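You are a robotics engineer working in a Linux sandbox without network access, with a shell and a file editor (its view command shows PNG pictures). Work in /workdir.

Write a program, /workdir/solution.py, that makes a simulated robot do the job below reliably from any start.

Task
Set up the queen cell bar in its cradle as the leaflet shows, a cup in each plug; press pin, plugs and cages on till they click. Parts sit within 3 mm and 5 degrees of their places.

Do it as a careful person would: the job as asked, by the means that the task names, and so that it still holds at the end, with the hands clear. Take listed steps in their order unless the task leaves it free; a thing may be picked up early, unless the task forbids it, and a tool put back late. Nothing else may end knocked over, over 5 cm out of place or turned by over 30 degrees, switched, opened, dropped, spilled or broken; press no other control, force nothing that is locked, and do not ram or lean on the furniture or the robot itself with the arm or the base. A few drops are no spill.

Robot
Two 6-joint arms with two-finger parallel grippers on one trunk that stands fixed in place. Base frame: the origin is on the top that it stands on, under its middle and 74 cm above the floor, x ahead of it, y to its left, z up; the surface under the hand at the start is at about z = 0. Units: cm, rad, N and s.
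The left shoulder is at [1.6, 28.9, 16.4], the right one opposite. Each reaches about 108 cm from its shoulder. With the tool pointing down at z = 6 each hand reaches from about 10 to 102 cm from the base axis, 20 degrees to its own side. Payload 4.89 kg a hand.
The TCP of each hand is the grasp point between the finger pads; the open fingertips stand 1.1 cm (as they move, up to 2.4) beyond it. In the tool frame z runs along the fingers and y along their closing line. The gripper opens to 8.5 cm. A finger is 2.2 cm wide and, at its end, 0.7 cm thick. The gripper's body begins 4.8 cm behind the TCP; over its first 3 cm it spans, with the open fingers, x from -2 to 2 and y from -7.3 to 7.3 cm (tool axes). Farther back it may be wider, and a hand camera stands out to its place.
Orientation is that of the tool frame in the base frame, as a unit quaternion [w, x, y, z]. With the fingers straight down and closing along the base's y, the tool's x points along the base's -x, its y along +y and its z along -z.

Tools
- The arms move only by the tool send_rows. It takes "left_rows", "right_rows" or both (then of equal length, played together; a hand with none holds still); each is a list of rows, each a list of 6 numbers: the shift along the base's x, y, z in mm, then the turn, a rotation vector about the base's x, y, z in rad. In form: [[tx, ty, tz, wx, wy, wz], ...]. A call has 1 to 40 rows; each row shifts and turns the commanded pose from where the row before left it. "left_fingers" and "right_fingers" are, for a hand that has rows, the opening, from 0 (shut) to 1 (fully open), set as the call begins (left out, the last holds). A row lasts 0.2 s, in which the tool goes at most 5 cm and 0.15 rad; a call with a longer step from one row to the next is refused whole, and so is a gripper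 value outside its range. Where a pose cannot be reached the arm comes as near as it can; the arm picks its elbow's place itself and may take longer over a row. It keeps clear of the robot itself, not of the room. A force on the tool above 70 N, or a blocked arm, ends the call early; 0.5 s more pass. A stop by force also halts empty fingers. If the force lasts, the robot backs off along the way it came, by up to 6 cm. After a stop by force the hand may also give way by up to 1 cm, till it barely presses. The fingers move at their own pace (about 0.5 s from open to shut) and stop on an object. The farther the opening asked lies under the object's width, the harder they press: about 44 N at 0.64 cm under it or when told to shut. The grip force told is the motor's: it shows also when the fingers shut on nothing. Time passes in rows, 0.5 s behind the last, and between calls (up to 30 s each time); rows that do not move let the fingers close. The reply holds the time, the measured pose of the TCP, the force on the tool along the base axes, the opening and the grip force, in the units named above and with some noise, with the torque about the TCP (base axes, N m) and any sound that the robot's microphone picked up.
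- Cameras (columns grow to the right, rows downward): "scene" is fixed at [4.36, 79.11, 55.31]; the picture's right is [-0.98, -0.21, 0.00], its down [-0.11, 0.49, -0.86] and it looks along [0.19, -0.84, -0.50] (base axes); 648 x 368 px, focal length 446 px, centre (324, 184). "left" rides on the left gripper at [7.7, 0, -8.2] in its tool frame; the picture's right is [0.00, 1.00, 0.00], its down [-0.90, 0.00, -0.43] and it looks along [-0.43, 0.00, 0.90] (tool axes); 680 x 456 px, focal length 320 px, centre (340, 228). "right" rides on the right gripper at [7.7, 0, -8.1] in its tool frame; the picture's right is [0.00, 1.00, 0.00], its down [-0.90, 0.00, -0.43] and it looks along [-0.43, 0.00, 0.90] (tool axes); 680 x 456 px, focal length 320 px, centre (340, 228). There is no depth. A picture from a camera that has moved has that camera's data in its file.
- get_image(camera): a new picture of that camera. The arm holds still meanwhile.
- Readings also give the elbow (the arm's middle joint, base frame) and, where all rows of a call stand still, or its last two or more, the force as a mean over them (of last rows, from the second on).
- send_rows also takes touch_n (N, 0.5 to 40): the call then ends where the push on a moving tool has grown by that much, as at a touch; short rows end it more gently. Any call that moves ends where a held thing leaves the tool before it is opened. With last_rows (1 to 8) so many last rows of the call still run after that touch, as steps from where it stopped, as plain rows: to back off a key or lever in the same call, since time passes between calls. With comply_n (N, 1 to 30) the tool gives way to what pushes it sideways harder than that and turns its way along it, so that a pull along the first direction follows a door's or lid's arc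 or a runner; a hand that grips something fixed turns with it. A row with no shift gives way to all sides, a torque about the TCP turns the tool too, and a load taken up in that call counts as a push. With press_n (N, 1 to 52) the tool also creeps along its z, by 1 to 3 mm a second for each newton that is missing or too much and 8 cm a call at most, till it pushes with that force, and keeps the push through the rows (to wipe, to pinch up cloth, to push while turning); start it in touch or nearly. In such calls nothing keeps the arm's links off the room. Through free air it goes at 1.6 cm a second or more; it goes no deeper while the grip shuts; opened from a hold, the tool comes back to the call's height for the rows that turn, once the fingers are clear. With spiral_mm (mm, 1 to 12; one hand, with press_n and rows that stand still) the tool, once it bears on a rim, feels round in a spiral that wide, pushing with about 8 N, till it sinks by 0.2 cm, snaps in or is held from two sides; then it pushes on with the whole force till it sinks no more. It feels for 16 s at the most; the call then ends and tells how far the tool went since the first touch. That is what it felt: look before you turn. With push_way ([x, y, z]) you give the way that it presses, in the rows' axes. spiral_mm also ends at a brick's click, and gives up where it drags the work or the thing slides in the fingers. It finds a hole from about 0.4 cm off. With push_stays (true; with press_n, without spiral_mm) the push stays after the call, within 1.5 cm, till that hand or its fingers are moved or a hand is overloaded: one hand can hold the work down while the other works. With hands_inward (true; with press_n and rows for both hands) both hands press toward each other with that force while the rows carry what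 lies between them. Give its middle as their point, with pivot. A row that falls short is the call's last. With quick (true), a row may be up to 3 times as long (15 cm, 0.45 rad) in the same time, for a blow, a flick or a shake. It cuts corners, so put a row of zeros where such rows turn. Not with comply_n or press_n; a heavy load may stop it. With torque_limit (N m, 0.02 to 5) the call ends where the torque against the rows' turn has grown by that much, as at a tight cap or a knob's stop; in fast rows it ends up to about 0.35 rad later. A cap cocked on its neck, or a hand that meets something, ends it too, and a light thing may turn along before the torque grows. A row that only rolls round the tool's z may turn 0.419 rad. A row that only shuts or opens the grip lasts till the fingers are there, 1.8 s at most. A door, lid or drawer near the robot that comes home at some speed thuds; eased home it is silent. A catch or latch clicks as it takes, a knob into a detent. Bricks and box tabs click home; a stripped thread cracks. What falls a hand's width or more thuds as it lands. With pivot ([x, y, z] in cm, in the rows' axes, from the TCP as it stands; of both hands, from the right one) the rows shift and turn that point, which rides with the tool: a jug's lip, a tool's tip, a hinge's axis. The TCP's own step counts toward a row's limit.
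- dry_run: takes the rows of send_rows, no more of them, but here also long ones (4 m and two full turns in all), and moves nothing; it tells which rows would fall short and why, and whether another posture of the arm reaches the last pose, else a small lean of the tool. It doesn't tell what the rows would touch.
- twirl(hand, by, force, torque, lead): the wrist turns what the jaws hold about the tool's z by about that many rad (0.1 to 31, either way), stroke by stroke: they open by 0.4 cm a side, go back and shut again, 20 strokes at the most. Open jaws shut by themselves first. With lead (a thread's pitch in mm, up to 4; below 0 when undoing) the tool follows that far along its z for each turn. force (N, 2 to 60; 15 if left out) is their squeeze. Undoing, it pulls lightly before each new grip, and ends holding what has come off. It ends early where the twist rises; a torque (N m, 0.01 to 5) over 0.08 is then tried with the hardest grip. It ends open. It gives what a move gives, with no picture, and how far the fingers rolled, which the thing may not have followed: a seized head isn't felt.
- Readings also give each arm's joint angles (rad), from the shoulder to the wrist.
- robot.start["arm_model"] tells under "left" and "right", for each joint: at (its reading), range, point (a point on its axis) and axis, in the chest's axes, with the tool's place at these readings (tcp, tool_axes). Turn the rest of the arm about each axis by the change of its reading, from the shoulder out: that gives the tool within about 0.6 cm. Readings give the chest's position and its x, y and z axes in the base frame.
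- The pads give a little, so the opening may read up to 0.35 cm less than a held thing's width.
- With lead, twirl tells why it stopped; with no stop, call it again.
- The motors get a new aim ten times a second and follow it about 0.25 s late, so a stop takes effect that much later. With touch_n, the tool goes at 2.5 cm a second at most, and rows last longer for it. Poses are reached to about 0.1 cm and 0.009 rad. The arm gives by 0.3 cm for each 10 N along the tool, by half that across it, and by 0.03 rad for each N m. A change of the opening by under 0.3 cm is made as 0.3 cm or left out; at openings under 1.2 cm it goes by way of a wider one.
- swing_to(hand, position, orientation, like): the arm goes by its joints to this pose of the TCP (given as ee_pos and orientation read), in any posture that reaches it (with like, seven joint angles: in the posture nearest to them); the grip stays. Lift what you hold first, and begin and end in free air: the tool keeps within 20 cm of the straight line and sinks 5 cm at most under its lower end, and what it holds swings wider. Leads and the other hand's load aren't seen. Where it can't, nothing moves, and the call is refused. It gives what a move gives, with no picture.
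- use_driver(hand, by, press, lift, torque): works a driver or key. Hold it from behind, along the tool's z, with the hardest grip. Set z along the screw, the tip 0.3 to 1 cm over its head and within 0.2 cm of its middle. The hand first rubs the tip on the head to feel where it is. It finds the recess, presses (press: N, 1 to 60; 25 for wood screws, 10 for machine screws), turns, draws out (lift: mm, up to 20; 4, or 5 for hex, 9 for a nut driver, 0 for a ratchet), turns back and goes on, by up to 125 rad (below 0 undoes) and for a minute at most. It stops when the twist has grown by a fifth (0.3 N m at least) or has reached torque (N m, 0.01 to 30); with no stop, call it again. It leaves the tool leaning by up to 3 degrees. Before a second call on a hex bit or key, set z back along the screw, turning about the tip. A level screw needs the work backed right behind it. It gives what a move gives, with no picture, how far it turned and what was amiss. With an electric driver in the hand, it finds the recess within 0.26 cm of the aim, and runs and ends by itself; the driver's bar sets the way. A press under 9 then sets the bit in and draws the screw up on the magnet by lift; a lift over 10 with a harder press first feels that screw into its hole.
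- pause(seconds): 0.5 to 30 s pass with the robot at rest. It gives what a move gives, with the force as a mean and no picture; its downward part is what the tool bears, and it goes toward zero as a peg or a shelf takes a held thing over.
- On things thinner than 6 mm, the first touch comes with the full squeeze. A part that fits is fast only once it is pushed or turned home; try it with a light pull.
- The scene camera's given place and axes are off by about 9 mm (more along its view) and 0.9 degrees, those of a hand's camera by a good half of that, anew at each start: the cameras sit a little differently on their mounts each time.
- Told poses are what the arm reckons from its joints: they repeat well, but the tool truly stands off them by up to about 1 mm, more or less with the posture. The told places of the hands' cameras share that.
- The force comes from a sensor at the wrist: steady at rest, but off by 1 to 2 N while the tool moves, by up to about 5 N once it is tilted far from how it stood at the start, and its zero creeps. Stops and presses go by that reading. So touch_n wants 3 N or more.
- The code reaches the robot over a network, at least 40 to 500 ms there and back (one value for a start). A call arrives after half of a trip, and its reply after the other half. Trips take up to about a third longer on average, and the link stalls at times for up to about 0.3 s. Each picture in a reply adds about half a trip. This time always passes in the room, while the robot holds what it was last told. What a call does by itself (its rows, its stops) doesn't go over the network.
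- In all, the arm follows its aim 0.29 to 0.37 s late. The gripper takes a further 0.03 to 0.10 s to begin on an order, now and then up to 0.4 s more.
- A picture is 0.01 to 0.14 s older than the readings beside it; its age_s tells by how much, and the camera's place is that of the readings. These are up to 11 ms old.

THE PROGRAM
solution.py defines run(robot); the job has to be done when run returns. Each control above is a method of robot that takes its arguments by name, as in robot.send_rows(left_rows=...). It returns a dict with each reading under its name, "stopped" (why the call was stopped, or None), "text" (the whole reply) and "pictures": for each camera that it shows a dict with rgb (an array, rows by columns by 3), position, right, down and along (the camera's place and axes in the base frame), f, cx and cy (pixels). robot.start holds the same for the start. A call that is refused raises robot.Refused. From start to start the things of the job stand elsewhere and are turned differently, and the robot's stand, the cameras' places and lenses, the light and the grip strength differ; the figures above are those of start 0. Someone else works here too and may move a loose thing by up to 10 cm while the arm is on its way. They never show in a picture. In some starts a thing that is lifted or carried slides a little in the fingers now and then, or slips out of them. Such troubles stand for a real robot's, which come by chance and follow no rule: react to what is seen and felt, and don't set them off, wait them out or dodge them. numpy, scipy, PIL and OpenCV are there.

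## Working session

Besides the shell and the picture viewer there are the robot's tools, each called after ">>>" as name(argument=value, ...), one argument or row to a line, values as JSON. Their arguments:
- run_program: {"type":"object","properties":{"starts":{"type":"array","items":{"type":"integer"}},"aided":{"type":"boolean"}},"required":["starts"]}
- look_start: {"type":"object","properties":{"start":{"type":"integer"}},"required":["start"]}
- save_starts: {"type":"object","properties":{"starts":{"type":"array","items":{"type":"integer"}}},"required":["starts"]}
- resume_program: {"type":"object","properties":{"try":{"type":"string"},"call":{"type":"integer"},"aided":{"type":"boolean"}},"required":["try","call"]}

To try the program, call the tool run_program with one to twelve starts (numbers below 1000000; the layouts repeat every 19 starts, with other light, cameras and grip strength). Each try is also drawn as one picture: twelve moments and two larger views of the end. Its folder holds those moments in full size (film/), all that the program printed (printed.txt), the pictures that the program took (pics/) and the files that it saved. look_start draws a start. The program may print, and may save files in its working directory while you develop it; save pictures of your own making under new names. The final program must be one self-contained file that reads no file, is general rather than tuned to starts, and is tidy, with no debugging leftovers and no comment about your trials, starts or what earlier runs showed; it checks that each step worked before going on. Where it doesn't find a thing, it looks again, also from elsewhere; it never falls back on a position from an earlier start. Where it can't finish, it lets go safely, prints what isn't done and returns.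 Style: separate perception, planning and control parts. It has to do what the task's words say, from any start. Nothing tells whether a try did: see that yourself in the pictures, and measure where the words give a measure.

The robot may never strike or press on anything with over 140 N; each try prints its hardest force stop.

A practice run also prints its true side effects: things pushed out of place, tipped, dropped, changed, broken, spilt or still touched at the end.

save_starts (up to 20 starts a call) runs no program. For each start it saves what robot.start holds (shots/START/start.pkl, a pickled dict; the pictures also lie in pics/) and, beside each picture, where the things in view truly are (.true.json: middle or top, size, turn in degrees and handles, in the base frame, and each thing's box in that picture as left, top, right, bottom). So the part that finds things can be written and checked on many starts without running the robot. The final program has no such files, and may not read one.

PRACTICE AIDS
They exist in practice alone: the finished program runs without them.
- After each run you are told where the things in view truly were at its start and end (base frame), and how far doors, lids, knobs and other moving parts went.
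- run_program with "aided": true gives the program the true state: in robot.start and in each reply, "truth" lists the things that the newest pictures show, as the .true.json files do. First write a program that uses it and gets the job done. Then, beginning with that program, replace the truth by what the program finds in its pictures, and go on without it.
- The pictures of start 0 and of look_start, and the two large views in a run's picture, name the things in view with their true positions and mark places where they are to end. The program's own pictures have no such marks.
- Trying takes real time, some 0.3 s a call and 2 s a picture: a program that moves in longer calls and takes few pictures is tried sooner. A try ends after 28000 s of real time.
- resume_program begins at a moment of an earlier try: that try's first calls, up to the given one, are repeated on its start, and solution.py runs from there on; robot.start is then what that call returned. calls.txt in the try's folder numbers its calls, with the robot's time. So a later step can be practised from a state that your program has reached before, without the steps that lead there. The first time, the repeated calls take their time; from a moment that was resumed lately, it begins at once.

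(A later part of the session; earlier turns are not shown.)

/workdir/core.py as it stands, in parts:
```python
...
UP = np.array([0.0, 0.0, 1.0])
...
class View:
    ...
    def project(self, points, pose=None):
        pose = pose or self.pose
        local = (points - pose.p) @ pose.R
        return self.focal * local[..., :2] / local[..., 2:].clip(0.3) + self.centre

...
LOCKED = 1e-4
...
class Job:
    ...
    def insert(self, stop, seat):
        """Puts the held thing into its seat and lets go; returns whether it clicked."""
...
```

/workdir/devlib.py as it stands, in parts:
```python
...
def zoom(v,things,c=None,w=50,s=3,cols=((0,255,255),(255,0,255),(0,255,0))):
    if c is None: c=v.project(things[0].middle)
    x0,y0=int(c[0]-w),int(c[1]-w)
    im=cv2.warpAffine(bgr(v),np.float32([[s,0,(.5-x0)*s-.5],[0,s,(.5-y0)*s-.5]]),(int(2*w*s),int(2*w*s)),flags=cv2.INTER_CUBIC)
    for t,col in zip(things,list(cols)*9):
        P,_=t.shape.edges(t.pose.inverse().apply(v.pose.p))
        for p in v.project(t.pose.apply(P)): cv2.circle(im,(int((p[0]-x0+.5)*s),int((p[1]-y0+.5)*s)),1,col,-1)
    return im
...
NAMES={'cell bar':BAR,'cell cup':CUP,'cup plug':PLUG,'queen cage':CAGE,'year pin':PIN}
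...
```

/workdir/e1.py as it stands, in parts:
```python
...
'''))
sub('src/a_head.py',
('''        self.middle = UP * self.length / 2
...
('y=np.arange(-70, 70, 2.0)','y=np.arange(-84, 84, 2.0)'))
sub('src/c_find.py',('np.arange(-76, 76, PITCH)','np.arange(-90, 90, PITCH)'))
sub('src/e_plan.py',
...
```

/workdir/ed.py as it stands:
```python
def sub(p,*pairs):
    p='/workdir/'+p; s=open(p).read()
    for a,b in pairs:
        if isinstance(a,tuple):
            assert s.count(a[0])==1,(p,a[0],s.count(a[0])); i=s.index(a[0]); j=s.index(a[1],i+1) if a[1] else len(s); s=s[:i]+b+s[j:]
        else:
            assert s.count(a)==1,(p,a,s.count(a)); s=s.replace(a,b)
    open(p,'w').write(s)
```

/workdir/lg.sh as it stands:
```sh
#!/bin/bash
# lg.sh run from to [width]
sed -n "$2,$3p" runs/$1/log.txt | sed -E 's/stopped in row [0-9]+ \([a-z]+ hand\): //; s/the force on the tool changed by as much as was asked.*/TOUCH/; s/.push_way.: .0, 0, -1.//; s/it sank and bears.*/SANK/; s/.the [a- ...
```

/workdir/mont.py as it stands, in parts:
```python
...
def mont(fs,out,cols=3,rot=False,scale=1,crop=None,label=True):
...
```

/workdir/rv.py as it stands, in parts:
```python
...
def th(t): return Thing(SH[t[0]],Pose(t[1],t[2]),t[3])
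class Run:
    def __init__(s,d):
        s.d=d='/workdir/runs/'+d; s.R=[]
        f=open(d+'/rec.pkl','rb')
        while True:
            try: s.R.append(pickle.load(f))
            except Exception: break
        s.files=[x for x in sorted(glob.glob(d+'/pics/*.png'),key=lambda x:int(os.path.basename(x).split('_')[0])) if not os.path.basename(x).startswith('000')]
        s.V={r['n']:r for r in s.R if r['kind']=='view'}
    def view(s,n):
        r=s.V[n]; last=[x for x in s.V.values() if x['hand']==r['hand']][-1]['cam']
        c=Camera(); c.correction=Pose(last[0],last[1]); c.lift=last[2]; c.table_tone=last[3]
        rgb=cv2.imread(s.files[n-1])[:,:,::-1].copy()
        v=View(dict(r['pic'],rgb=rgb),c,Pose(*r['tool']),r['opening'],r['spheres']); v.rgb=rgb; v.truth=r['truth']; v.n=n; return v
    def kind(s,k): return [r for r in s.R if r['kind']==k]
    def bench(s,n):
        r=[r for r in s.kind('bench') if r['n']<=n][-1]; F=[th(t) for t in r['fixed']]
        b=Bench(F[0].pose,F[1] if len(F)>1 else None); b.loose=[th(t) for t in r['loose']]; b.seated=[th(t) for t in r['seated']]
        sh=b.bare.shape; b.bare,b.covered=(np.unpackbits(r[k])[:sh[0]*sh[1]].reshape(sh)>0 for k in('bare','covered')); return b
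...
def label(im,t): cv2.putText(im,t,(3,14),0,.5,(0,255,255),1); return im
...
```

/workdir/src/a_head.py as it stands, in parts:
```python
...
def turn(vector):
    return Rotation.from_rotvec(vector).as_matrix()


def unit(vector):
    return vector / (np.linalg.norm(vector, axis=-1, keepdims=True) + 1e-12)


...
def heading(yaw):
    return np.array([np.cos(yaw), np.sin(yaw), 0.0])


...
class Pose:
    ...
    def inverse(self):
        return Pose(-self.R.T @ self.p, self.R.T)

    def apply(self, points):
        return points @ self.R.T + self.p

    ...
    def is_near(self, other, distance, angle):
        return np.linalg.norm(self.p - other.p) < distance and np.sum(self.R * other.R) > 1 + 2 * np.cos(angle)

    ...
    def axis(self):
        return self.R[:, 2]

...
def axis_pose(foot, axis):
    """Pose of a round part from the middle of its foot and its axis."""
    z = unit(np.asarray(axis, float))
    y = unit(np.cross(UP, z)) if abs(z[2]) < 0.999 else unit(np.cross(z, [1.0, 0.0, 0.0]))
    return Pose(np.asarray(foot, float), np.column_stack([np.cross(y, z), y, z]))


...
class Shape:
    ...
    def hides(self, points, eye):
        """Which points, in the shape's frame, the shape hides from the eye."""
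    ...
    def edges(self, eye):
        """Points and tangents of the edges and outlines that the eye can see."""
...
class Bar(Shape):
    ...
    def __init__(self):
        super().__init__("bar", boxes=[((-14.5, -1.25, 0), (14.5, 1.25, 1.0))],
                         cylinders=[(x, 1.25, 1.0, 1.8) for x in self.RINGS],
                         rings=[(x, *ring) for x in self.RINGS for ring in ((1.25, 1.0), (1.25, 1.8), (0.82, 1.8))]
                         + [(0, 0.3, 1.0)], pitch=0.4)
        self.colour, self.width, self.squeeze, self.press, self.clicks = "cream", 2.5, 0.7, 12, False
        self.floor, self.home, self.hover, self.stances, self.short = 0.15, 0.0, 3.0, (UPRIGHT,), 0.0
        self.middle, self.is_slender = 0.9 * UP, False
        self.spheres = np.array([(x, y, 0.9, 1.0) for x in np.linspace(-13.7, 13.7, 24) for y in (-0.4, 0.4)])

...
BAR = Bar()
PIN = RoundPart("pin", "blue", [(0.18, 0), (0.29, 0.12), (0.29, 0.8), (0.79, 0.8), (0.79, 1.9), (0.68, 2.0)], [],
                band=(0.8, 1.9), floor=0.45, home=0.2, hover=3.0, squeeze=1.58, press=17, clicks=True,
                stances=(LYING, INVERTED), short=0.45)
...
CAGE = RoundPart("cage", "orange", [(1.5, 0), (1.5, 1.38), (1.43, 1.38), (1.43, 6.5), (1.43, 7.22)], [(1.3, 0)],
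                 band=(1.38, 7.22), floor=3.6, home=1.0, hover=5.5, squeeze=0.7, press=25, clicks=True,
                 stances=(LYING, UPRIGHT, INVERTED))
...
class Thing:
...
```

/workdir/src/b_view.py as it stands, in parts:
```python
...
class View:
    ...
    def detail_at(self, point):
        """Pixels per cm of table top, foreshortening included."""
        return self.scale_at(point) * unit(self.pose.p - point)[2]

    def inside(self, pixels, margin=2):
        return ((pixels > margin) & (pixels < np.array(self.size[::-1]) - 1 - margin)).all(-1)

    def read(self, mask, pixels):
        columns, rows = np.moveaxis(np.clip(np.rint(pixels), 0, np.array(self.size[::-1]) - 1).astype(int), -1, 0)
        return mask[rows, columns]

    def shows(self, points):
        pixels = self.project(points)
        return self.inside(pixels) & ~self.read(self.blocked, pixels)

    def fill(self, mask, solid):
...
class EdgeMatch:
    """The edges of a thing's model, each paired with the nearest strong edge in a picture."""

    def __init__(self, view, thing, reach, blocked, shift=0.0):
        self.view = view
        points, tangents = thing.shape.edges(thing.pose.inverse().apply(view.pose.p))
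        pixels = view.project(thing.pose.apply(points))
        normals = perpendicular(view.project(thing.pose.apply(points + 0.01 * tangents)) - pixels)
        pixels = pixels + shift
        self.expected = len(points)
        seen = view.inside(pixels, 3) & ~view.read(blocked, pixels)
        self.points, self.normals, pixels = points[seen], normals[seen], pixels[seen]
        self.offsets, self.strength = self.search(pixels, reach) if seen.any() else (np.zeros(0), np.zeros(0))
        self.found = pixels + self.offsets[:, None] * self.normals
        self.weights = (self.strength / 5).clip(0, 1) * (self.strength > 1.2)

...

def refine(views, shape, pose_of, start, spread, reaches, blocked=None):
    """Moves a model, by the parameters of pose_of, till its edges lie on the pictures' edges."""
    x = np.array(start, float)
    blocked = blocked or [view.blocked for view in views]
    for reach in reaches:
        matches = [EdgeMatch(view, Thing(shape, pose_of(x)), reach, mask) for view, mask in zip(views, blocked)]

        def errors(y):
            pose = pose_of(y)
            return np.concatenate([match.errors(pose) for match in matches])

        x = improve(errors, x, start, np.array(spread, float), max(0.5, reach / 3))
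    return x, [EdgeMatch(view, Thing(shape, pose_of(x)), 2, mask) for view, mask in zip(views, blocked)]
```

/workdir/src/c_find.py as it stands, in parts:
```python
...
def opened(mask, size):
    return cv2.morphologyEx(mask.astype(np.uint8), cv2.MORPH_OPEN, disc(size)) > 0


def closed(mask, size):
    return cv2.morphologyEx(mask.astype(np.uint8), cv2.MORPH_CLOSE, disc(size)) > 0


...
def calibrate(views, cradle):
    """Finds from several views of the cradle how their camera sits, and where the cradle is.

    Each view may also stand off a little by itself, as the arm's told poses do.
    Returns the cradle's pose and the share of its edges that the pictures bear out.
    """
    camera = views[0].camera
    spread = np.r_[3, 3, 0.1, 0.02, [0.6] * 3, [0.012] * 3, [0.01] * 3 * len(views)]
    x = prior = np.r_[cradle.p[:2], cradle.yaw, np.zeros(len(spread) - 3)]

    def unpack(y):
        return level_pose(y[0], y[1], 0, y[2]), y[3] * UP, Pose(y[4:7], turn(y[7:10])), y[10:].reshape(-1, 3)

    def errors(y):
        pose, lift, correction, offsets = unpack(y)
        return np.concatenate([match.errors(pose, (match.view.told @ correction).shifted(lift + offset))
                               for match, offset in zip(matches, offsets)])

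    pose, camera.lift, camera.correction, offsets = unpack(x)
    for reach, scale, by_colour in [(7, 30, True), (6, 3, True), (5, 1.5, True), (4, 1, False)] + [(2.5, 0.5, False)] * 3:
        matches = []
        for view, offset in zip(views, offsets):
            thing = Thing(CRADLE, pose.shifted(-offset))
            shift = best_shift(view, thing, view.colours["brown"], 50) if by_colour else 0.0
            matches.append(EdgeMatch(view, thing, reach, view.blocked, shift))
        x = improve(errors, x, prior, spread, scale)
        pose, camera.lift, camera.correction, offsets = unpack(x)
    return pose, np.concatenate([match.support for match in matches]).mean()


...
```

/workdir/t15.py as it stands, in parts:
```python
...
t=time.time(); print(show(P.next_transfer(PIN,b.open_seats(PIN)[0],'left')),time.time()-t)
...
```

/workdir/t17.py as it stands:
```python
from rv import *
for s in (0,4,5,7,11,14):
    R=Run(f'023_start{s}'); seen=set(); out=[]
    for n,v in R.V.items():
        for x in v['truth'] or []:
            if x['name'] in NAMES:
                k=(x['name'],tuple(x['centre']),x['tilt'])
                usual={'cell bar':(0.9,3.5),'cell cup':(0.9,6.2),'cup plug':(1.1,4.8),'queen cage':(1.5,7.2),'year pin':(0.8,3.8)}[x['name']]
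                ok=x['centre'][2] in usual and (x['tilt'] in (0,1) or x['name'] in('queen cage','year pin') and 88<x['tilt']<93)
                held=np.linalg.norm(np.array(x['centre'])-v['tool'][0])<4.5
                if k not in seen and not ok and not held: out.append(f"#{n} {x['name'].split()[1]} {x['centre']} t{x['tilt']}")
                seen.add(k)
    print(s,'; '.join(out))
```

```bash
cd /workdir && ./lg.sh 024_start33 135 200 200 | grep -v "touch_n\|left_fingers\|right_fingers\|fingers:" | head -50; python rv.py 024_start33 45 46 57 58
```

```text
 448.0 press_n: 4.4,  -> [33.33, -2.19, 8.59] F [2.7, -0.9, 4.4] w 1.16 18.0  
 454.6 press_n: 4.4,  -> [33.54, -2.09, 8.45] F [2.9, 0.5, 4.7] w 1.16 18.2  
 456.9 press_n: 6.4,  -> [33.57, -2.09, 8.41] F [3.6, -1.3, 5.8] w 1.16 18.5  
 463.4 press_n: 4.4,  -> [33.31, -2.06, 8.61] F [2.7, -0.8, 3.6] w 1.16 18.3  
 469.8 press_n: 4.4,  -> [33.13, -2.07, 8.75] F [3.7, -1.7, 3.8] w 1.16 18.1  
 476.4 press_n: 4.4,  -> [33.24, -2.27, 8.63] F [2.9, -1.7, 3.9] w 1.16 18.0  
 478.7 press_n: 6.4,  -> [33.29, -2.32, 8.5] F [4.5, -0.8, 6.8] w 1.16 18.5  
 485.7 press_n: 4.4,  -> [33.4, -2.38, 8.47] F [3.2, -1.9, 4.1] w 1.16 18.4  
 488.0 press_n: 6.4,  -> [33.45, -2.4, 8.4] F [3.2, -1.3, 5.7] w 1.16 18.6  
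  press_home cup ok=True h=1.14 clicked=False lateral [ 0.2  -0.27]
  locate_seated #47 cup off [ 0.01 -0.    0.24  0.    0.    0.  ] sup 0.29 shown 1.00 0.0s err [0.   7.02 0.19] true [32.5, -8.5, 6.2] yaw 87.0 tilt 1 
  locate_seated #48 cup off [-0.   -0.    0.25 -0.   -0.    0.  ] sup 0.26 shown 1.00 0.0s err [-0.   7.   0.2] true [32.5, -8.5, 6.2] yaw 87.0 tilt 1 
  locate_seated #49 cup off [ 0.01 -0.    0.19 -0.    0.01 -0.  ] sup 0.34 shown 1.00 0.0s err [-0.    7.02  0.14] true [32.5, -8.5, 6.2] yaw 87.0 tilt 1 
SETBACK 497.1 #49 it is not seen in its seat
PLAN t=497.1 cup seat [32.5 -1.5  5.3] loose 2/6 0.3s seat at [18.1  22.1   0.85] st 1 m=3.61 g=-0.29 w=1.18 pick [-45.  15.] 1.95 o=2.5 place [-45.  15.] 1.95 o=2.5
  locate_resting #50 cup off [ 0.  0.  0. -0. -0. -0.] sup 0.89 shown 1.00 0.0s err [ 0.01 -0.02 -0.05] true [18.1, 22.1, 0.9] yaw -82.0 tilt 0 
  locate_held #51 cup off [ 0.05 -0.01 -0.07  0.    0.    0.  ] sup 0.57 shown 1.00 0.3s err [-0.07  0.09  0.1 ] true [32.5, -1.6, 9.1] yaw -82.0 tilt 0 GUESS err [-0.03  0.07  0.02] 
 522.5 press_n: 5.4,  -> [32.32, -1.35, 8.63] F [1.1, 1.0, 3.7] w 1.2 19.1  
  press_home cup ok=True h=-0.05 clicked=False lateral [ 0.01 -0.01]
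  locate_seated #52 cup off [-0.01  0.    0.08 -0.   -0.    0.  ] sup 0.90 shown 1.00 0.0s err [-0.01 -0.    0.03] true [32.5, -1.5, 6.2] yaw -82.0 tilt 0 
PLAN t=525.7 cup seat [32.49  4.5   5.3 ] loose 1/5 2.6s RELOC at [41.18 -4.71  0.59] st 0 m=1.92 g=-1.22 w=1.18 pick [149. -30.] 1.24 o=2.5 place [45. 60.] 1.90 o=2.5
  locate_resting #53 cup off [ 0. -0. -0.  0.  0.  0.] sup 0.67 shown 1.00 0.0s err [-0.03 -0.   -0.01] true [41.2, -4.7, 0.6] yaw -121.0 tilt 90 
  locate_held #54 cup off [-0.01  0.06 -0.04 -0.    0.02 -0.  ] sup 0.74 shown 1.00 0.3s err [0.09 0.06 0.01] true [19.9, 12.0, 3.9] yaw 170.0 tilt 2 GUESS err [ 0.11 -0.01 -0.02] 
PLAN t=567.0 cup seat [32.49  4.5   5.3 ] loose 1/5 0.2s seat at [19.93 12.05  0.85] st 1 m=3.74 g=-0.16 w=1.18 pick [60.  0.] 1.95 o=2.5 place [45.  0.] 1.95 o=2.5
  locate_resting #56 cup off [ 0.  0. -0.  0. -0.  0.] sup 0.88 shown 1.00 0.0s err [ 0.    0.02 -0.05] true [19.9, 12.0, 0.9] yaw 169.0 tilt 0 
 578.7  -> [19.87, 12.02, 6.09] F [0.4, -0.3, -0.6] w 0.92 0.1  the held thing left the tool; the commanded pose is now the measured one
SETBACK 578.7 #56 lifting it was cut short
SEARCH cup [array([32.5, -1.5,  5.3]), array([19.89, 12.02,  6.11])]
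PLAN t=583.7 cup seat [32.49  4.5   5.3 ] loose 1/5 0.2s seat at [22.61 14.31  0.85] st 1 m=3.74 g=-0.16 w=1.18 pick [60.  0.] 1.95 o=2.5 place [45.  0.] 1.95 o=2.5
  locate_resting #58 cup off [-0. -0. -0. -0.  0.  0.] sup 0.60 shown 1.00 0.0s err [-0.11 -0.16 -0.05] true [22.6, 14.3, 0.9] yaw 96.0 tilt 180 
  locate_held #59 cup off [ 0.07  0.01  0.05 -0.    0.09  0.  ] sup 0.29 shown 1.00 0.3s err [-0.22 -0.23  0.  ] true [32.6, 4.6, 9.1] yaw 81.0 tilt 180 GUESS err [-0.12 -0.16  0.05] 
 610.1 press_n: 6.1,  -> [32.46, 4.48, 9.04] F [0.3, -1.9, 5.7] w 1.2 19.1  
 617.2 press_n: 4.1,  -> [32.97, 4.51, 9.05] F [0.5, -0.6, 2.9] w 1.2 19.0  
```

View /workdir/v/m.jpg

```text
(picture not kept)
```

```bash
cd /workdir && cat > t18.py <<'E'
from rv import *
import re
rows=[]
for d in sorted(glob.glob('runs/01[678]*')+glob.glob('runs/021*')+glob.glob('runs/024*')):
    if d.endswith('024_start33') : lim=59
    else: lim=999
    R=Run(d[5:]); prev=None
    for r in R.kind('locate_held'):
        if r['n']>=lim: break
        v=R.V[r['n']]; t=th(r['thing']); nm=[k for k,s in NAMES.items() if s is t.shape][0]
        T=[x for x in v['truth'] or [] if x['name']==nm]
        if not T: continue
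        x=min(T,key=lambda x:np.linalg.norm(x['centre']-t.middle)); e=np.array(x['centre'])-t.middle
        Rt=v['tool'][1]; et=Rt.T@e; f=Rt.T@(th(r['found']).middle-t.middle)
        rows.append((d[5:],r['n'],t.shape.name,et,f,Rt.T@-UP,x['tilt'],r['support']))
print(len(rows))
for r in rows:
    if r[3]@r[3]<9 and (np.linalg.norm(r[3])>.28 or np.linalg.norm(r[4])>.35): print(r[0],r[1],r[2],'true',r[3].round(2),'fit',r[4].round(2),'g',r[5].round(1),'tilt',r[6],'sup %.2f'%r[7])
for s in 'bar pin plug cup cage'.split():
    E=np.array([r[3] for r in rows if r[2]==s and r[3]@r[3]<9]); print(s,len(E),E.mean(0),E.std(0),np.percentile([r[7] for r in rows if r[2]==s],[0,5,50]))
E
python t18.py
```

```text
533
017_start2 45 cup true [ 0.  -0.1 -0. ] fit [ 0.39  0.03 -0.42] g [ 0. -0.  1.] tilt 0 sup 0.47
017_start2 46 cup true [-0.4  -0.11  0.45] fit [ 0.04  0.01 -0.06] g [ 0.2 -0.   1. ] tilt 9 sup 0.49
018_start12 69 cage true [-0.53 -0.06  0.13] fit [-0.66  0.    0.32] g [-0.9 -0.   0.5] tilt 75 sup 0.75
021_start21 52 pin true [ 0.16 -0.06 -0.23] fit [ 0.01 -0.01  0.  ] g [0.7 0.  0.7] tilt 1 sup 0.77
024_start25 27 pin true [ 0.1  -0.03 -0.02] fit [-0.23 -0.06  0.45] g [0.5 0.  0.9] tilt 0 sup 0.66
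024_start29 63 cage true [-0.02  0.02 -0.31] fit [ 0.11  0.05 -0.26] g [ 1.  -0.   0.3] tilt 1 sup 0.64
024_start33 45 cup true [-0.03  0.11  0.02] fit [ 0.93 -0.   -1.19] g [ 0. -0.  1.] tilt 0 sup 0.51
024_start33 46 cup true [-0.9   0.14  1.14] fit [ 0.   -0.02 -0.01] g [0. 0. 1.] tilt 0 sup 0.41
bar 37 [-0.021  0.01  -0.008] [0.046 0.056 0.05 ] [0.438 0.553 0.676]
pin 69 [ 0.001 -0.004 -0.028] [0.075 0.05  0.069] [0.383 0.516 0.659]
plug 132 [ 0.015 -0.01  -0.014] [0.055 0.051 0.036] [0.403 0.461 0.598]
cup 135 [-0.012 -0.002  0.009] [0.099 0.058 0.111] [0.29  0.358 0.518]
cage 158 [ 0.021 -0.003  0.001] [0.091 0.053 0.065] [0.502 0.574 0.68 ]
```

```bash
cd /workdir && python t17.py; cat mont.py
```

```text
0 #28 pin [37.5, -0.1, 4.3] t6; #42 cup [47.9, 0.2, 0.6] t90; #46 cup [55.6, -1.5, 1.0] t130; #50 cup [19.4, 8.3, 0.6] t90; #54 cup [36.5, 12.3, 4.5] t0; #58 cage [37.5, -9.5, 7.3] t0; #60 bar [37.6, 0.0, 3.7] t11; #60 cup [36.8, 12.3, 4.8] t11; #60 plug [37.9, -9.5, 5.0] t11; #60 plug [37.9, -3.5, 5.0] t12; #60 plug [37.9, 9.5, 5.0] t12; #60 cage [38.6, -9.3, 7.5] t16; #60 plug [37.9, 3.5, 5.0] t11; #60 pin [37.7, 0.0, 4.0] t11; #61 bar [37.6, 0.0, 3.7] t12; #61 cup [36.8, 12.3, 4.8] t12; #61 plug [38.0, -9.6, 5.1] t21; #61 cage [40.0, -10.5, 7.3] t42; #61 plug [37.9, 3.5, 5.0] t12; #61 pin [37.7, 0.0, 4.0] t12; #62 plug [37.5, -9.3, 5.0] t8; #62 cage [37.2, -7.4, 7.8] t33; #64 cup [36.9, 12.3, 4.5] t0; #64 plug [37.5, -9.4, 5.0] t8; #65 cup [37.2, 12.3, 4.5] t0; #65 plug [37.4, -9.5, 5.3] t30; #65 cage [37.4, -9.5, 7.3] t0; #66 cup [37.2, 12.4, 4.5] t0; #66 plug [43.4, -6.3, 1.2] t81; #66 cage [43.7, -5.4, 1.4] t91; #70 cage [-15.8, -30.8, -72.5] t91
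4 #24 pin [37.5, -10.1, 4.3] t6; #40 cup [43.3, -12.5, 0.6] t90; #44 cup [42.1, -11.2, 0.6] t90; #44 cup [45.5, -12.9, 0.6] t90; #48 cup [37.6, -6.5, 6.1] t0; #52 cup [27.4, 2.8, 0.6] t90; #56 cup [37.5, -6.5, 6.1] t0; #56 cage [37.5, -19.5, 7.3] t0; #59 bar [37.6, -10.0, 3.7] t9; #59 cup [38.1, -6.6, 6.3] t9; #59 plug [45.3, -22.2, 1.3] t90; #59 plug [37.8, -6.5, 4.9] t9; #59 plug [37.8, -0.5, 4.9] t9; #59 plug [37.8, -13.5, 4.9] t9; #59 pin [37.6, -10.0, 4.0] t9
5 #24 plug [23.4, -19.4, 1.1] t65; #28 plug [37.4, -4.9, 1.1] t180; #36 plug [20.5, 2.7, 1.1] t90; #40 cup [32.6, -14.4, 4.5] t0; #44 cup [32.6, -8.4, 4.5] t0; #48 cup [20.2, 7.0, 0.9] t180; #48 plug [20.5, 2.7, 1.0] t90; #52 cup [20.4, 9.9, 0.9] t180; #56 cup [32.6, -14.5, 4.5] t45; #56 cage [25.1, -22.1, 3.6] t180; #60 cage [39.0, -14.0, 2.0] t100
7 #25 pin [37.5, -10.1, 4.3] t6; #51 cup [10.7, -4.6, 0.9] t180; #55 cup [38.5, -19.1, 6.4] t128; #55 cage [38.9, -18.8, 7.9] t25; #56 cup [37.4, -19.3, 6.4] t85; #56 cage [37.5, -19.5, 7.3] t0; #57 bar [37.6, -10.0, 3.7] t9; #57 cup [38.0, -6.5, 6.3] t9; #57 cup [38.0, -13.5, 6.3] t9; #57 cup [38.3, -19.6, 6.5] t90; #57 plug [37.8, -19.5, 4.9] t9; #57 plug [37.8, -0.5, 4.9] t8; #57 cage [39.1, -19.7, 7.4] t25; #57 plug [37.8, -6.5, 4.9] t9; #57 plug [37.8, -13.5, 4.9] t9; #57 pin [37.6, -10.0, 3.9] t9; #59 cup [37.4, -19.4, 6.4] t85; #59 cage [32.1, -13.9, 2.1] t102; #63 cup [37.6, -6.7, 6.4] t27; #63 cage [38.3, -7.4, 7.7] t21; #65 cage [37.5, -6.5, 7.3] t0
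11 #25 pin [37.6, -0.1, 4.3] t9; #39 cup [39.4, -0.7, 2.0] t132; #43 cup [37.3, 0.1, 5.6] t0; #51 cup [35.8, 19.5, 0.9] t180; #55 bar [37.6, 0.0, 3.7] t10; #55 cup [39.4, -5.5, 1.6] t90; #55 cup [38.1, 3.5, 6.3] t10; #55 cup [50.2, -2.4, 0.6] t90; #55 plug [37.8, -3.5, 5.0] t10; #55 plug [37.8, 3.5, 5.0] t10; #55 plug [37.9, -9.6, 5.1] t16; #55 plug [37.8, 9.5, 5.0] t11; #55 pin [37.6, 0.0, 4.0] t10; #59 cup [39.4, -4.1, 1.6] t90; #59 plug [37.8, 9.5, 5.0] t10; #63 cup [20.7, -9.1, 0.6] t90; #63 cage [10.7, -33.4, 1.4] t91
14 #24 pin [26.5, -6.8, 1.0] t180; #28 plug [33.4, -11.0, 4.7] t0; #32 plug [31.9, -4.9, 4.7] t0; #36 plug [32.5, 1.7, 4.7] t0; #40 plug [24.9, 8.1, 1.1] t90; #44 cup [21.8, -4.5, 0.6] t90; #44 pin [26.4, -6.3, 1.0] t180; #48 cup [32.6, -8.4, 4.5] t0; #52 cup [32.5, -1.4, 4.5] t0; #56 cup [32.5, 4.5, 4.5] t0; #64 plug [33.2, -10.8, 4.7] t0; #64 cage [45.8, -16.8, 1.4] t91; #64 cage [42.9, -15.7, 1.4] t91; #72 cup [32.4, -8.5, 4.5] t0; #72 plug [32.6, -12.2, 4.7] t0; #72 cage [46.2, -17.0, 1.4] t91
import sys,pickle,cv2,numpy as np
def load(f):
    if f.endswith('.pkl'): return pickle.load(open(f,'rb'))['pic']['rgb'][:,:,::-1].copy()
    return cv2.imread(f)
def mont(fs,out,cols=3,rot=False,scale=1,crop=None,label=True):
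    ims=[]
    for f in fs:
        im=load(f) if isinstance(f,str) else f
        if crop: im=im[crop[1]:crop[3],crop[0]:crop[2]]
        if rot: im=im[::-1,::-1].copy()
        if scale!=1: im=cv2.resize(im,None,fx=scale,fy=scale,interpolation=cv2.INTER_CUBIC if scale>1 else cv2.INTER_AREA)
        im=im.copy()
        if label and isinstance(f,str): cv2.putText(im,f.split('/')[-1][:-4],(4,16),0,0.55,(0,255,255),1)
        ims.append(im)
    H=max(i.shape[0] for i in ims);W=max(i.shape[1] for i in ims)
    ims=[np.pad(i,((0,H-i.shape[0]),(0,W-i.shape[1]),(0,0))) for i in ims]
    while len(ims)%cols: ims.append(np.zeros_like(ims[0]))
    cv2.imwrite(out,np.vstack([np.hstack(ims[i:i+cols]) for i in range(0,len(ims),cols)]),[1,93])
if __name__=='__main__':
    mont(sys.argv[3:],sys.argv[1],int(sys.argv[2]))
```

```bash
cd /workdir && cat > t19.py <<'E'
from rv import *
ims=[]
for run,ns,p in (('023_start11',(39,40,41),(39.4,-.7,2)),('023_start11',(59,60,61),(39.4,-4.1,1.6)),('023_start14',(28,29,30),(33.4,-11,4.7)),('023_start5',(60,61,62),(39,-14,2))):
    R=Run(run)
    for n in ns:
        v=R.view(n); ims.append(label(zoom(v,[],v.project(np.array(p)),w=60,s=2.5),f'{run} {n}'))
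mont(ims,'v/m.jpg',6)
E
python t19.py
```

```text
(no output)
```

View /workdir/v/m.jpg

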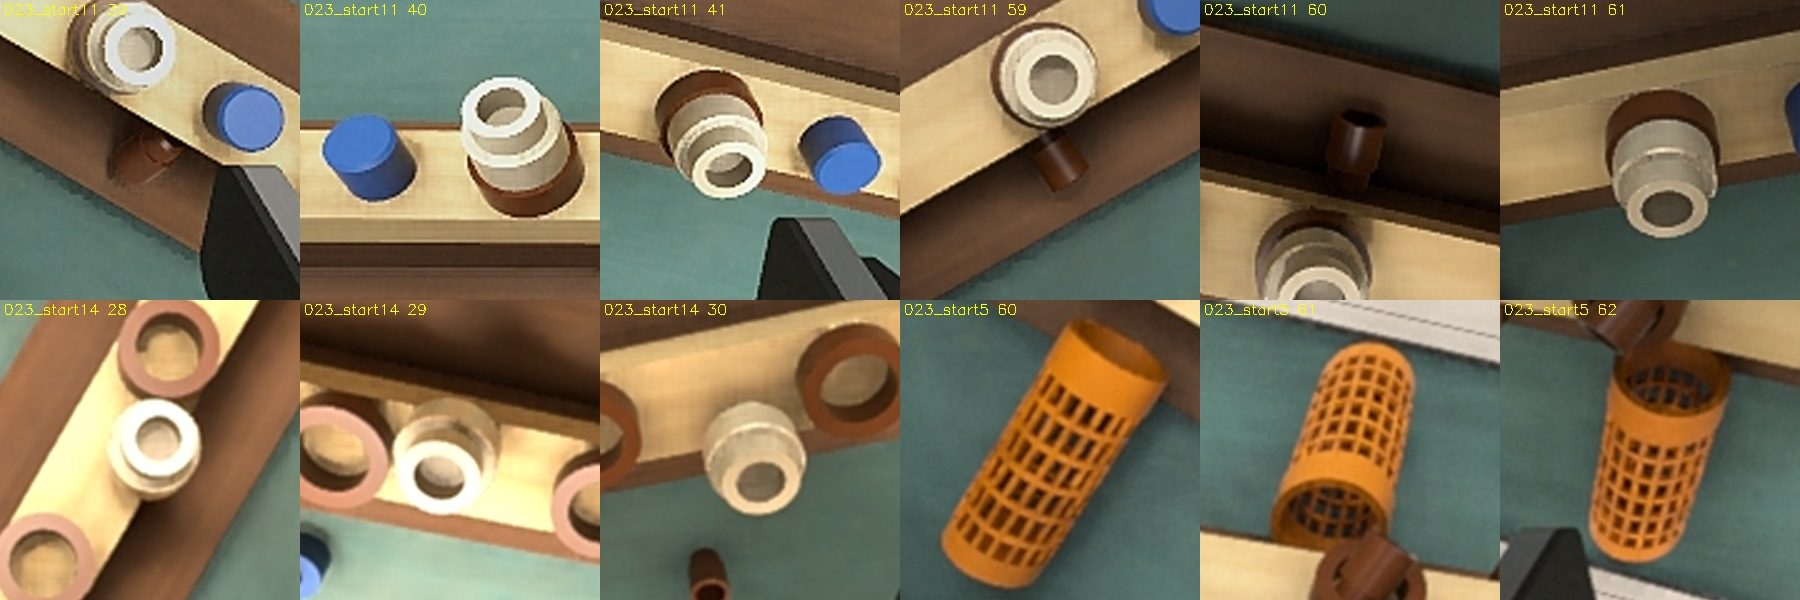

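```bash
cd /workdir && cp -r src src_024 && python - <<'E'
from ed import sub
sub('src/b_view.py',
("""    def shows(self, points):
        pixels = self.project(points)
        return self.inside(pixels) & ~self.read(self.blocked, pixels)
""","""    def shows(self, points, others=()):
        \"\"\"Which points are in the picture, with neither the robot nor the other things before them.\"\"\"
        pixels = self.project(points)
        return self.inside(pixels) & ~self.read(self.blocked, pixels) & ~self.is_behind(points, others)

    def is_behind(self, points, others):
        behind = np.zeros(points.shape[:-1], bool)
        for other in others:
            back = other.pose.inverse()
            behind |= other.shape.hides(back.apply(points), back.apply(self.pose.p))
        return behind

    @functools.cached_property
    def edge_maps(self):
        \"\"\"For eight bearings of an edge's normal: how clear an edge of that bearing passes near each pixel.\"\"\"
        right, down = (cv2.Sobel(self.lab, cv2.CV_32F, *order) / 8 for order in ((1, 0), (0, 1)))
        slopes = [np.linalg.norm(right * np.cos(a) + down * np.sin(a), axis=2) for a in np.arange(8) * np.pi / 8]
        clear = [((slopes[i] - 1.5 * slopes[i - 4] - 0.5) / 3).clip(0, 1).astype(np.float32) for i in range(8)]
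        return np.array([cv2.GaussianBlur(cv2.dilate(layer, np.ones((3, 3))), (0, 0), 1.2) for layer in clear])
"""),
("    def __init__(self, view, thing, reach, blocked, shift=0.0):","    def __init__(self, view, thing, reach, blocked, others=(), shift=0.0):"),
("        seen = view.inside(pixels, 3) & ~view.read(blocked, pixels)\n","        seen = view.inside(pixels, 3) & ~view.read(blocked, pixels) & ~view.is_behind(thing.pose.apply(points), others)\n"),
("def refine(views, shape, pose_of, start, spread, reaches, blocked=None):","def refine(views, shape, pose_of, start, spread, reaches, blocked=None, others=()):"),
("        matches = [EdgeMatch(view, Thing(shape, pose_of(x)), reach, mask) for view, mask in zip(views, blocked)]","        matches = [EdgeMatch(view, Thing(shape, pose_of(x)), reach, mask, others) for view, mask in zip(views, blocked)]"),
("    return x, [EdgeMatch(view, Thing(shape, pose_of(x)), 2, mask) for view, mask in zip(views, blocked)]","    return x, [EdgeMatch(view, Thing(shape, pose_of(x)), 2, mask, others) for view, mask in zip(views, blocked)]"),
)
sub('src/c_find.py',("matches.append(EdgeMatch(view, thing, reach, view.blocked, shift))","matches.append(EdgeMatch(view, thing, reach, view.blocked, shift=shift))"))
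sub('src/a_head.py',("self.middle, self.is_slender = 0.9 * UP, False","self.middle, self.radius, self.length, self.is_slender = 0.5 * UP, 1.25, 1.8, False"))
E
cat > src/c_stray.py <<'E'


def own_colour(view, shape):
    """Pixels that may belong to such a thing."""
    colours = view.colours
    if shape is CAGE:
        return closed(colours["orange"], 9)
    if shape is PIN:
        return closed(view.blueness > 0.18, 5)
    return closed(colours[shape.colour] | colours["dark"], 5) if shape is not BAR else colours["cream"]


def colour_share(views, thing, others):
    """How much of a thing's visible surface has its colour in the pictures."""
    shape, shares = thing.shape, []
    core = shape.middle + (shape.cloud - shape.middle) * ((0.99, 0.8, 0.8) if shape is BAR else 0.8)
    for view in views:
        points = thing.pose.apply(core)
        pixels = view.project(points[view.shows(points, others)])
        mask = ~opened(view.colours["table"], 3) if shape is BAR else own_colour(view, shape)
        shares.append(view.read(mask, pixels))
    return np.concatenate(shares).mean() if sum(map(len, shares)) else 0.0


def likely_centres(views, shape, frame, reach, others):
    """Points in an oblong round a frame that have a thing's colour in every picture and lie near a support."""
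    pitch = 0.45 * min(shape.radius, 1.1)
    spans = [np.arange(-extent, extent, pitch) for extent in reach] + [np.arange(0.4, 12, pitch)]
    points = frame.apply(np.stack(np.meshgrid(*spans), axis=-1).reshape(-1, 3))
    rest = np.hypot(shape.radius, shape.length / 2) + 0.2 if shape is not BAR else 6.0
    near = cKDTree(np.vstack([other.cloud for other in others])).query(points, distance_upper_bound=rest)[0] < rest
    points = points[near | (points[:, 2] < rest)]
    seen = np.zeros(len(points))
    for view in views:
        pixels = view.project(points)
        keep = view.read(own_colour(view, shape), pixels)
        keep[~keep] = ~view.shows(points[~keep], others)
        points, seen = points[keep], seen[keep] + view.shows(points[keep], others)
    return points[seen >= 2]


def scan(views, shape, centres, turns, others):
    """For each turn and centre, how well the pictures show a thing there; coarse but quick."""
    total, count = np.zeros((len(turns), len(centres))), np.full(len(centres), 0.3)
    tiles = np.unique(centres // 6, axis=0, return_inverse=True)[1].ravel()
    for view in views:
        shown, colour = view.shows(centres, others), own_colour(view, shape)
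        count += shown
        for tile in np.unique(tiles[shown]):
            some = shown & (tiles == tile)
            middle = centres[some].mean(0)
            for i, axes in enumerate(turns):
                points, tangents = shape.edges(shape.middle + (view.pose.p - middle) @ axes)
                step = len(points) // 70 + 1
                points, tangents = (points[::step] - shape.middle) @ axes.T, tangents[::step] @ axes.T
                along = view.project(middle + points + 0.01 * tangents) - view.project(middle + points)
                layers = np.rint(np.arctan2(along[:, 0], -along[:, 1]) * 8 / np.pi).astype(int) % 8
                pixels = view.project(centres[some, None] + points)
                inner = view.project(centres[some, None] + 0.8 * points[::2])
                total[i, some] += view.read(view.edge_maps, pixels, layers).mean(1) + 0.7 * view.read(colour, inner).mean(1)
    return total / count


def part_turns(count):
    """Turns that spread a round part's axis evenly, from upright to inverted."""
    rises = np.linspace(1, -1, count)
    return [axis_pose(np.zeros(3), np.sqrt(1 - z * z) * heading(2.4 * i) + z * UP).R for i, z in enumerate(rises)]


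def straight_runs(points):
    """Yields the middle and direction of bar-like runs among some points, the fullest first."""
    random = np.random.default_rng(0)
    while len(points) > 60:
        some = points[random.permutation(len(points))[:1500]]
        a, b = some[random.integers(len(some), size=(2, 1500))]
        ways = unit(b - a)
        offsets = some - a[:, None]
        close = (offsets ** 2).sum(2) - np.einsum("ijk,ik->ij", offsets, ways) ** 2 < 1.3 ** 2
        best = (close.sum(1) * (np.abs(ways[:, 2]) < 0.6)).argmax()
        middle, way = a[best], ways[best]
        for _ in range(3):
            close = np.linalg.norm(np.cross(points - middle, way), axis=1) < 1.7
            middle = points[close].mean(0)
            way = np.linalg.svd(points[close] - middle, full_matrices=False)[2][0]
        yield middle, way
        points = points[~close]


def stray_guesses(views, shape, centres, others):
    """Rough poses for a thing whose middle is one of the centres, the likeliest first."""
    if shape is BAR:
        trials = []
        for middle, way in itertools.islice(straight_runs(centres), 4):
            level = np.column_stack([way, unit(np.cross(UP, way)), unit(np.cross(way, np.cross(UP, way)))])
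            line = middle + np.array(offsets(np.arange(-12, 12, 0.3), (-0.3, 0, 0.3), (-0.6, -0.3, 0, 0.3)))[:, :3] @ level.T
            trials.append((line, [level @ turn((roll, 0, 0)) for roll in np.arange(12) * np.pi / 6]))
    else:
        if len(centres) > 500:
            centres = centres[np.argsort(-scan(views, shape, centres, part_turns(20), others).max(0))[:500]]
        trials = [(centres, part_turns(int(16 * (shape.length / shape.radius) ** 2)))]
    guesses = []
    for centres, turns in trials:
        merits = scan(views, shape, centres, turns, others)
        for _ in range(6 if shape is BAR else 20):
            i, j = np.unravel_index(merits.argmax(), merits.shape)
            guesses.append((merits[i, j], Pose(centres[j] - turns[i] @ shape.middle, turns[i])))
            alike = np.array([axes[:, 2] @ turns[i][:, 2] > 0.8 for axes in turns])
            merits[np.ix_(alike, np.linalg.norm(centres - centres[j], axis=1) < shape.radius)] = 0
    return [pose for _, pose in sorted(guesses, key=lambda guess: -guess[0])[:20]]


def fit_freely(views, thing, others, reaches=(5, 4, 3, 2, 2), spread=0.3):
    """Fits a thing in all six ways to several pictures; returns it with its edges' support."""
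    shape = thing.shape
    frame = Pose(thing.middle, thing.pose.R)

    def pose_of(x):
        return frame @ Pose(x[:3], turn(x[3:])) @ Pose(-shape.middle, np.eye(3))

    turns = (spread, spread / 8, spread / 8) if shape is BAR else (spread, spread, LOCKED)
    x, matches = refine(views, shape, pose_of, np.zeros(6), [spread] * 3 + list(turns), reaches, None, others)
    support = np.concatenate([match.support for match in matches])
    fitted = Thing(shape, pose_of(x), max(view.detail_at(thing.middle) for view in views))
    return fitted, support.sum() / (len(support) + 0.15 * matches[0].expected)


def stray_fits(views, shape, frame, reach, others):
    centres = likely_centres(views, shape, frame, reach, others)
    out = []
    for pose in stray_guesses(views, shape, centres, others) if len(centres) else []:
        thing, support = fit_freely(views, Thing(shape, pose), others)
        out.append((support, colour_share(views, thing, others), thing))
    return len(centres), out
E
python - <<'E'
import sys; sys.path.insert(0,'/workdir')
from ed import sub
sub('src/b_view.py',("""    def read(self, mask, pixels):
        columns, rows = np.moveaxis(np.clip(np.rint(pixels), 0, np.array(self.size[::-1]) - 1).astype(int), -1, 0)
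        return mask[rows, columns]
""","""    def read(self, mask, pixels, *layers):
        columns, rows = np.moveaxis(np.clip(np.rint(pixels), 0, np.array(self.size[::-1]) - 1).astype(int), -1, 0)
        return mask[(*layers, rows, columns)]
"""))
E
python build.py rec.py
cat > t20.py <<'E'
from rv import *
for s in map(int,sys.argv[1:]):
    R=Run(f'022_start{s}'); N=max(R.V); V=[R.view(n) for n in range(N-4,N+1)]; b=R.bench(N)
    x=[x for v in V for x in v.truth if x['name']=='cell bar'][-1]
    for use in (V,V[:3]):
        t=time.time(); n,F=stray_fits(use,BAR,b.cradle,(32,28),b.fixed[:1]); F.sort(key=lambda f:-(f[0]+f[1]))
        def d(f):
            T=f[2]; return f"{f[0]:.2f}/{f[1]:.2f} e{(T.pose.apply(.9*UP)-x['centre']).round(1)} t{np.degrees(np.arccos(T.pose.axis[2])):.0f}"
        other=[f for f in F if not f[2].pose.is_near(F[0][2].pose,.6,.3)]
        print(s,len(use),x['centre'],x['tilt'],n,f'{time.time()-t:.0f}s',d(F[0]),'| next',d(other[0]),flush=True)
E
python t20.py 0 1 3 4 5 6 > /tmp/a & python t20.py 7 9 10 11 13 14 > /tmp/b; wait; cat /tmp/a /tmp/b
```

```text
0 5 [31.8, -8.1, 0.9] 0 17553 5s 0.42/1.00 e[26.2  2.2 -0.1] t128 | next 0.42/1.00 e[25.4 11.2 -0.1] t128
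0 3 [31.8, -8.1, 0.9] 0 15925 3s 0.45/1.00 e[25.9  6.4 -0.1] t128 | next 0.45/1.00 e[26.4  0.3 -0.1] t128
1 5 [33.5, -19.1, 2.7] 7 16963 5s 0.33/0.99 e[23.4  7.4 -1.1] t135 | next 0.31/0.98 e[22.9  8.1 -0.8] t129
1 3 [33.5, -19.1, 2.7] 7 16866 3s 0.35/1.00 e[23.   8.1  0.2] t126 | next 0.30/1.00 e[23.1  7.4  0.2] t126
3 5 [38.8, -8.3, 1.0] 179 16981 5s 0.79/0.93 e[ 0.   0.  -0.1] t178 | next 0.75/0.91 e[-0.1  1.6 -0.1] t177
3 3 [38.8, -8.3, 1.0] 179 10741 3s 0.74/0.87 e[ 0.1  0.  -0.1] t176 | next 0.68/0.80 e[-0.4  5.8 -0.1] t177
4 5 [30.1, -9.9, 0.9] 0 13552 4s 0.49/1.00 e[26.1 -4.5 -0. ] t135 | next 0.48/1.00 e[25.6 -9.3 -0. ] t135
4 3 [30.1, -9.9, 0.9] 0 8884 4s 0.34/0.93 e[25.4 -0.9  0.8] t164 | next 0.27/0.99 e[27.9 -0.4  3.4] t31
5 5 [30.0, -2.3, 3.4] 6 16850 4s 0.51/1.00 e[20.   4.9 -2.9] t173 | next 0.50/1.00 e[20.2  6.2 -2.9] t173
5 3 [30.0, -2.3, 3.4] 6 10223 3s 0.48/0.98 e[18.  -7.6 -2.3] t160 | next 0.46/0.98 e[17.8 -9.1 -2.3] t160
6 5 [32.3, 0.3, 1.3] 90 18483 5s 0.30/1.00 e[23.7 11.6  1.1] t178 | next 0.29/1.00 e[24.   8.8  0.4] t142
6 3 [32.3, 0.3, 1.3] 90 16579 3s 0.51/1.00 e[24.2 11.6  0. ] t159 | next 0.47/1.00 e[23.3  0.8 -0. ] t159
7 5 [37.5, -10.0, 3.5] 0 10059 5s 0.68/1.00 e[-0.1 -0.   0. ] t2 | next 0.66/0.92 e[-0.   4.8 -0.9] t179
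7 3 [37.5, -10.0, 3.5] 0 5789 3s 0.83/1.00 e[-0.   0.  -0.8] t180 | next 0.82/1.00 e[-0. -0. -0.] t0
9 5 [29.7, -1.2, 0.9] 0 15563 4s 0.53/1.00 e[29.3 14.3  0.5] t135 | next 0.46/1.00 e[29.6 18.7 -0.6] t161
9 3 [29.7, -1.2, 0.9] 0 13670 3s 0.54/1.00 e[29.7  4.2  0.3] t131 | next 0.50/1.00 e[29.9  6.4  0.2] t131
10 5 [26.6, -9.4, 2.0] 25 12314 4s 0.51/1.00 e[25.3 -2.4 -1.1] t133 | next 0.50/1.00 e[25.4 -1.3 -1.1] t133
10 3 [26.6, -9.4, 2.0] 25 6673 3s 0.49/1.00 e[25.2 -4.7 -1. ] t131 | next 0.47/1.00 e[26.2  1.1 -1.7] t132
11 5 [47.0, 2.8, 1.3] 90 14817 4s 0.58/1.00 e[11.8 -6.8  0.1] t135 | next 0.53/1.00 e[10.4 -6.2  1.3] t131
11 3 [47.0, 2.8, 1.3] 90 11970 3s 0.88/1.00 e[-0.1 -0.1 -0.1] t90 | next 0.75/0.96 e[-0.2  1.1 -0. ] t90
13 5 [28.2, -15.3, 1.4] 5 19084 5s 0.28/1.00 e[21.5  0.4  1.3] t143 | next 0.28/1.00 e[21.5  3.9  1.1] t143
13 3 [28.2, -15.3, 1.4] 5 12505 3s 0.62/0.93 e[0. 0. 0.] t4 | next 0.59/0.93 e[ 0.1  0.  -0.7] t178
14 5 [32.6, -5.0, 3.7] 11 11637 4s 0.51/1.00 e[21.7 -4.  -2.8] t132 | next 0.50/1.00 e[21.7 -2.5 -2.8] t132
14 3 [32.6, -5.0, 3.7] 11 6208 3s 0.31/1.00 e[21.6 -8.5 -2.4] t137 | next 0.31/1.00 e[22.  -2.4 -2.5] t135
```

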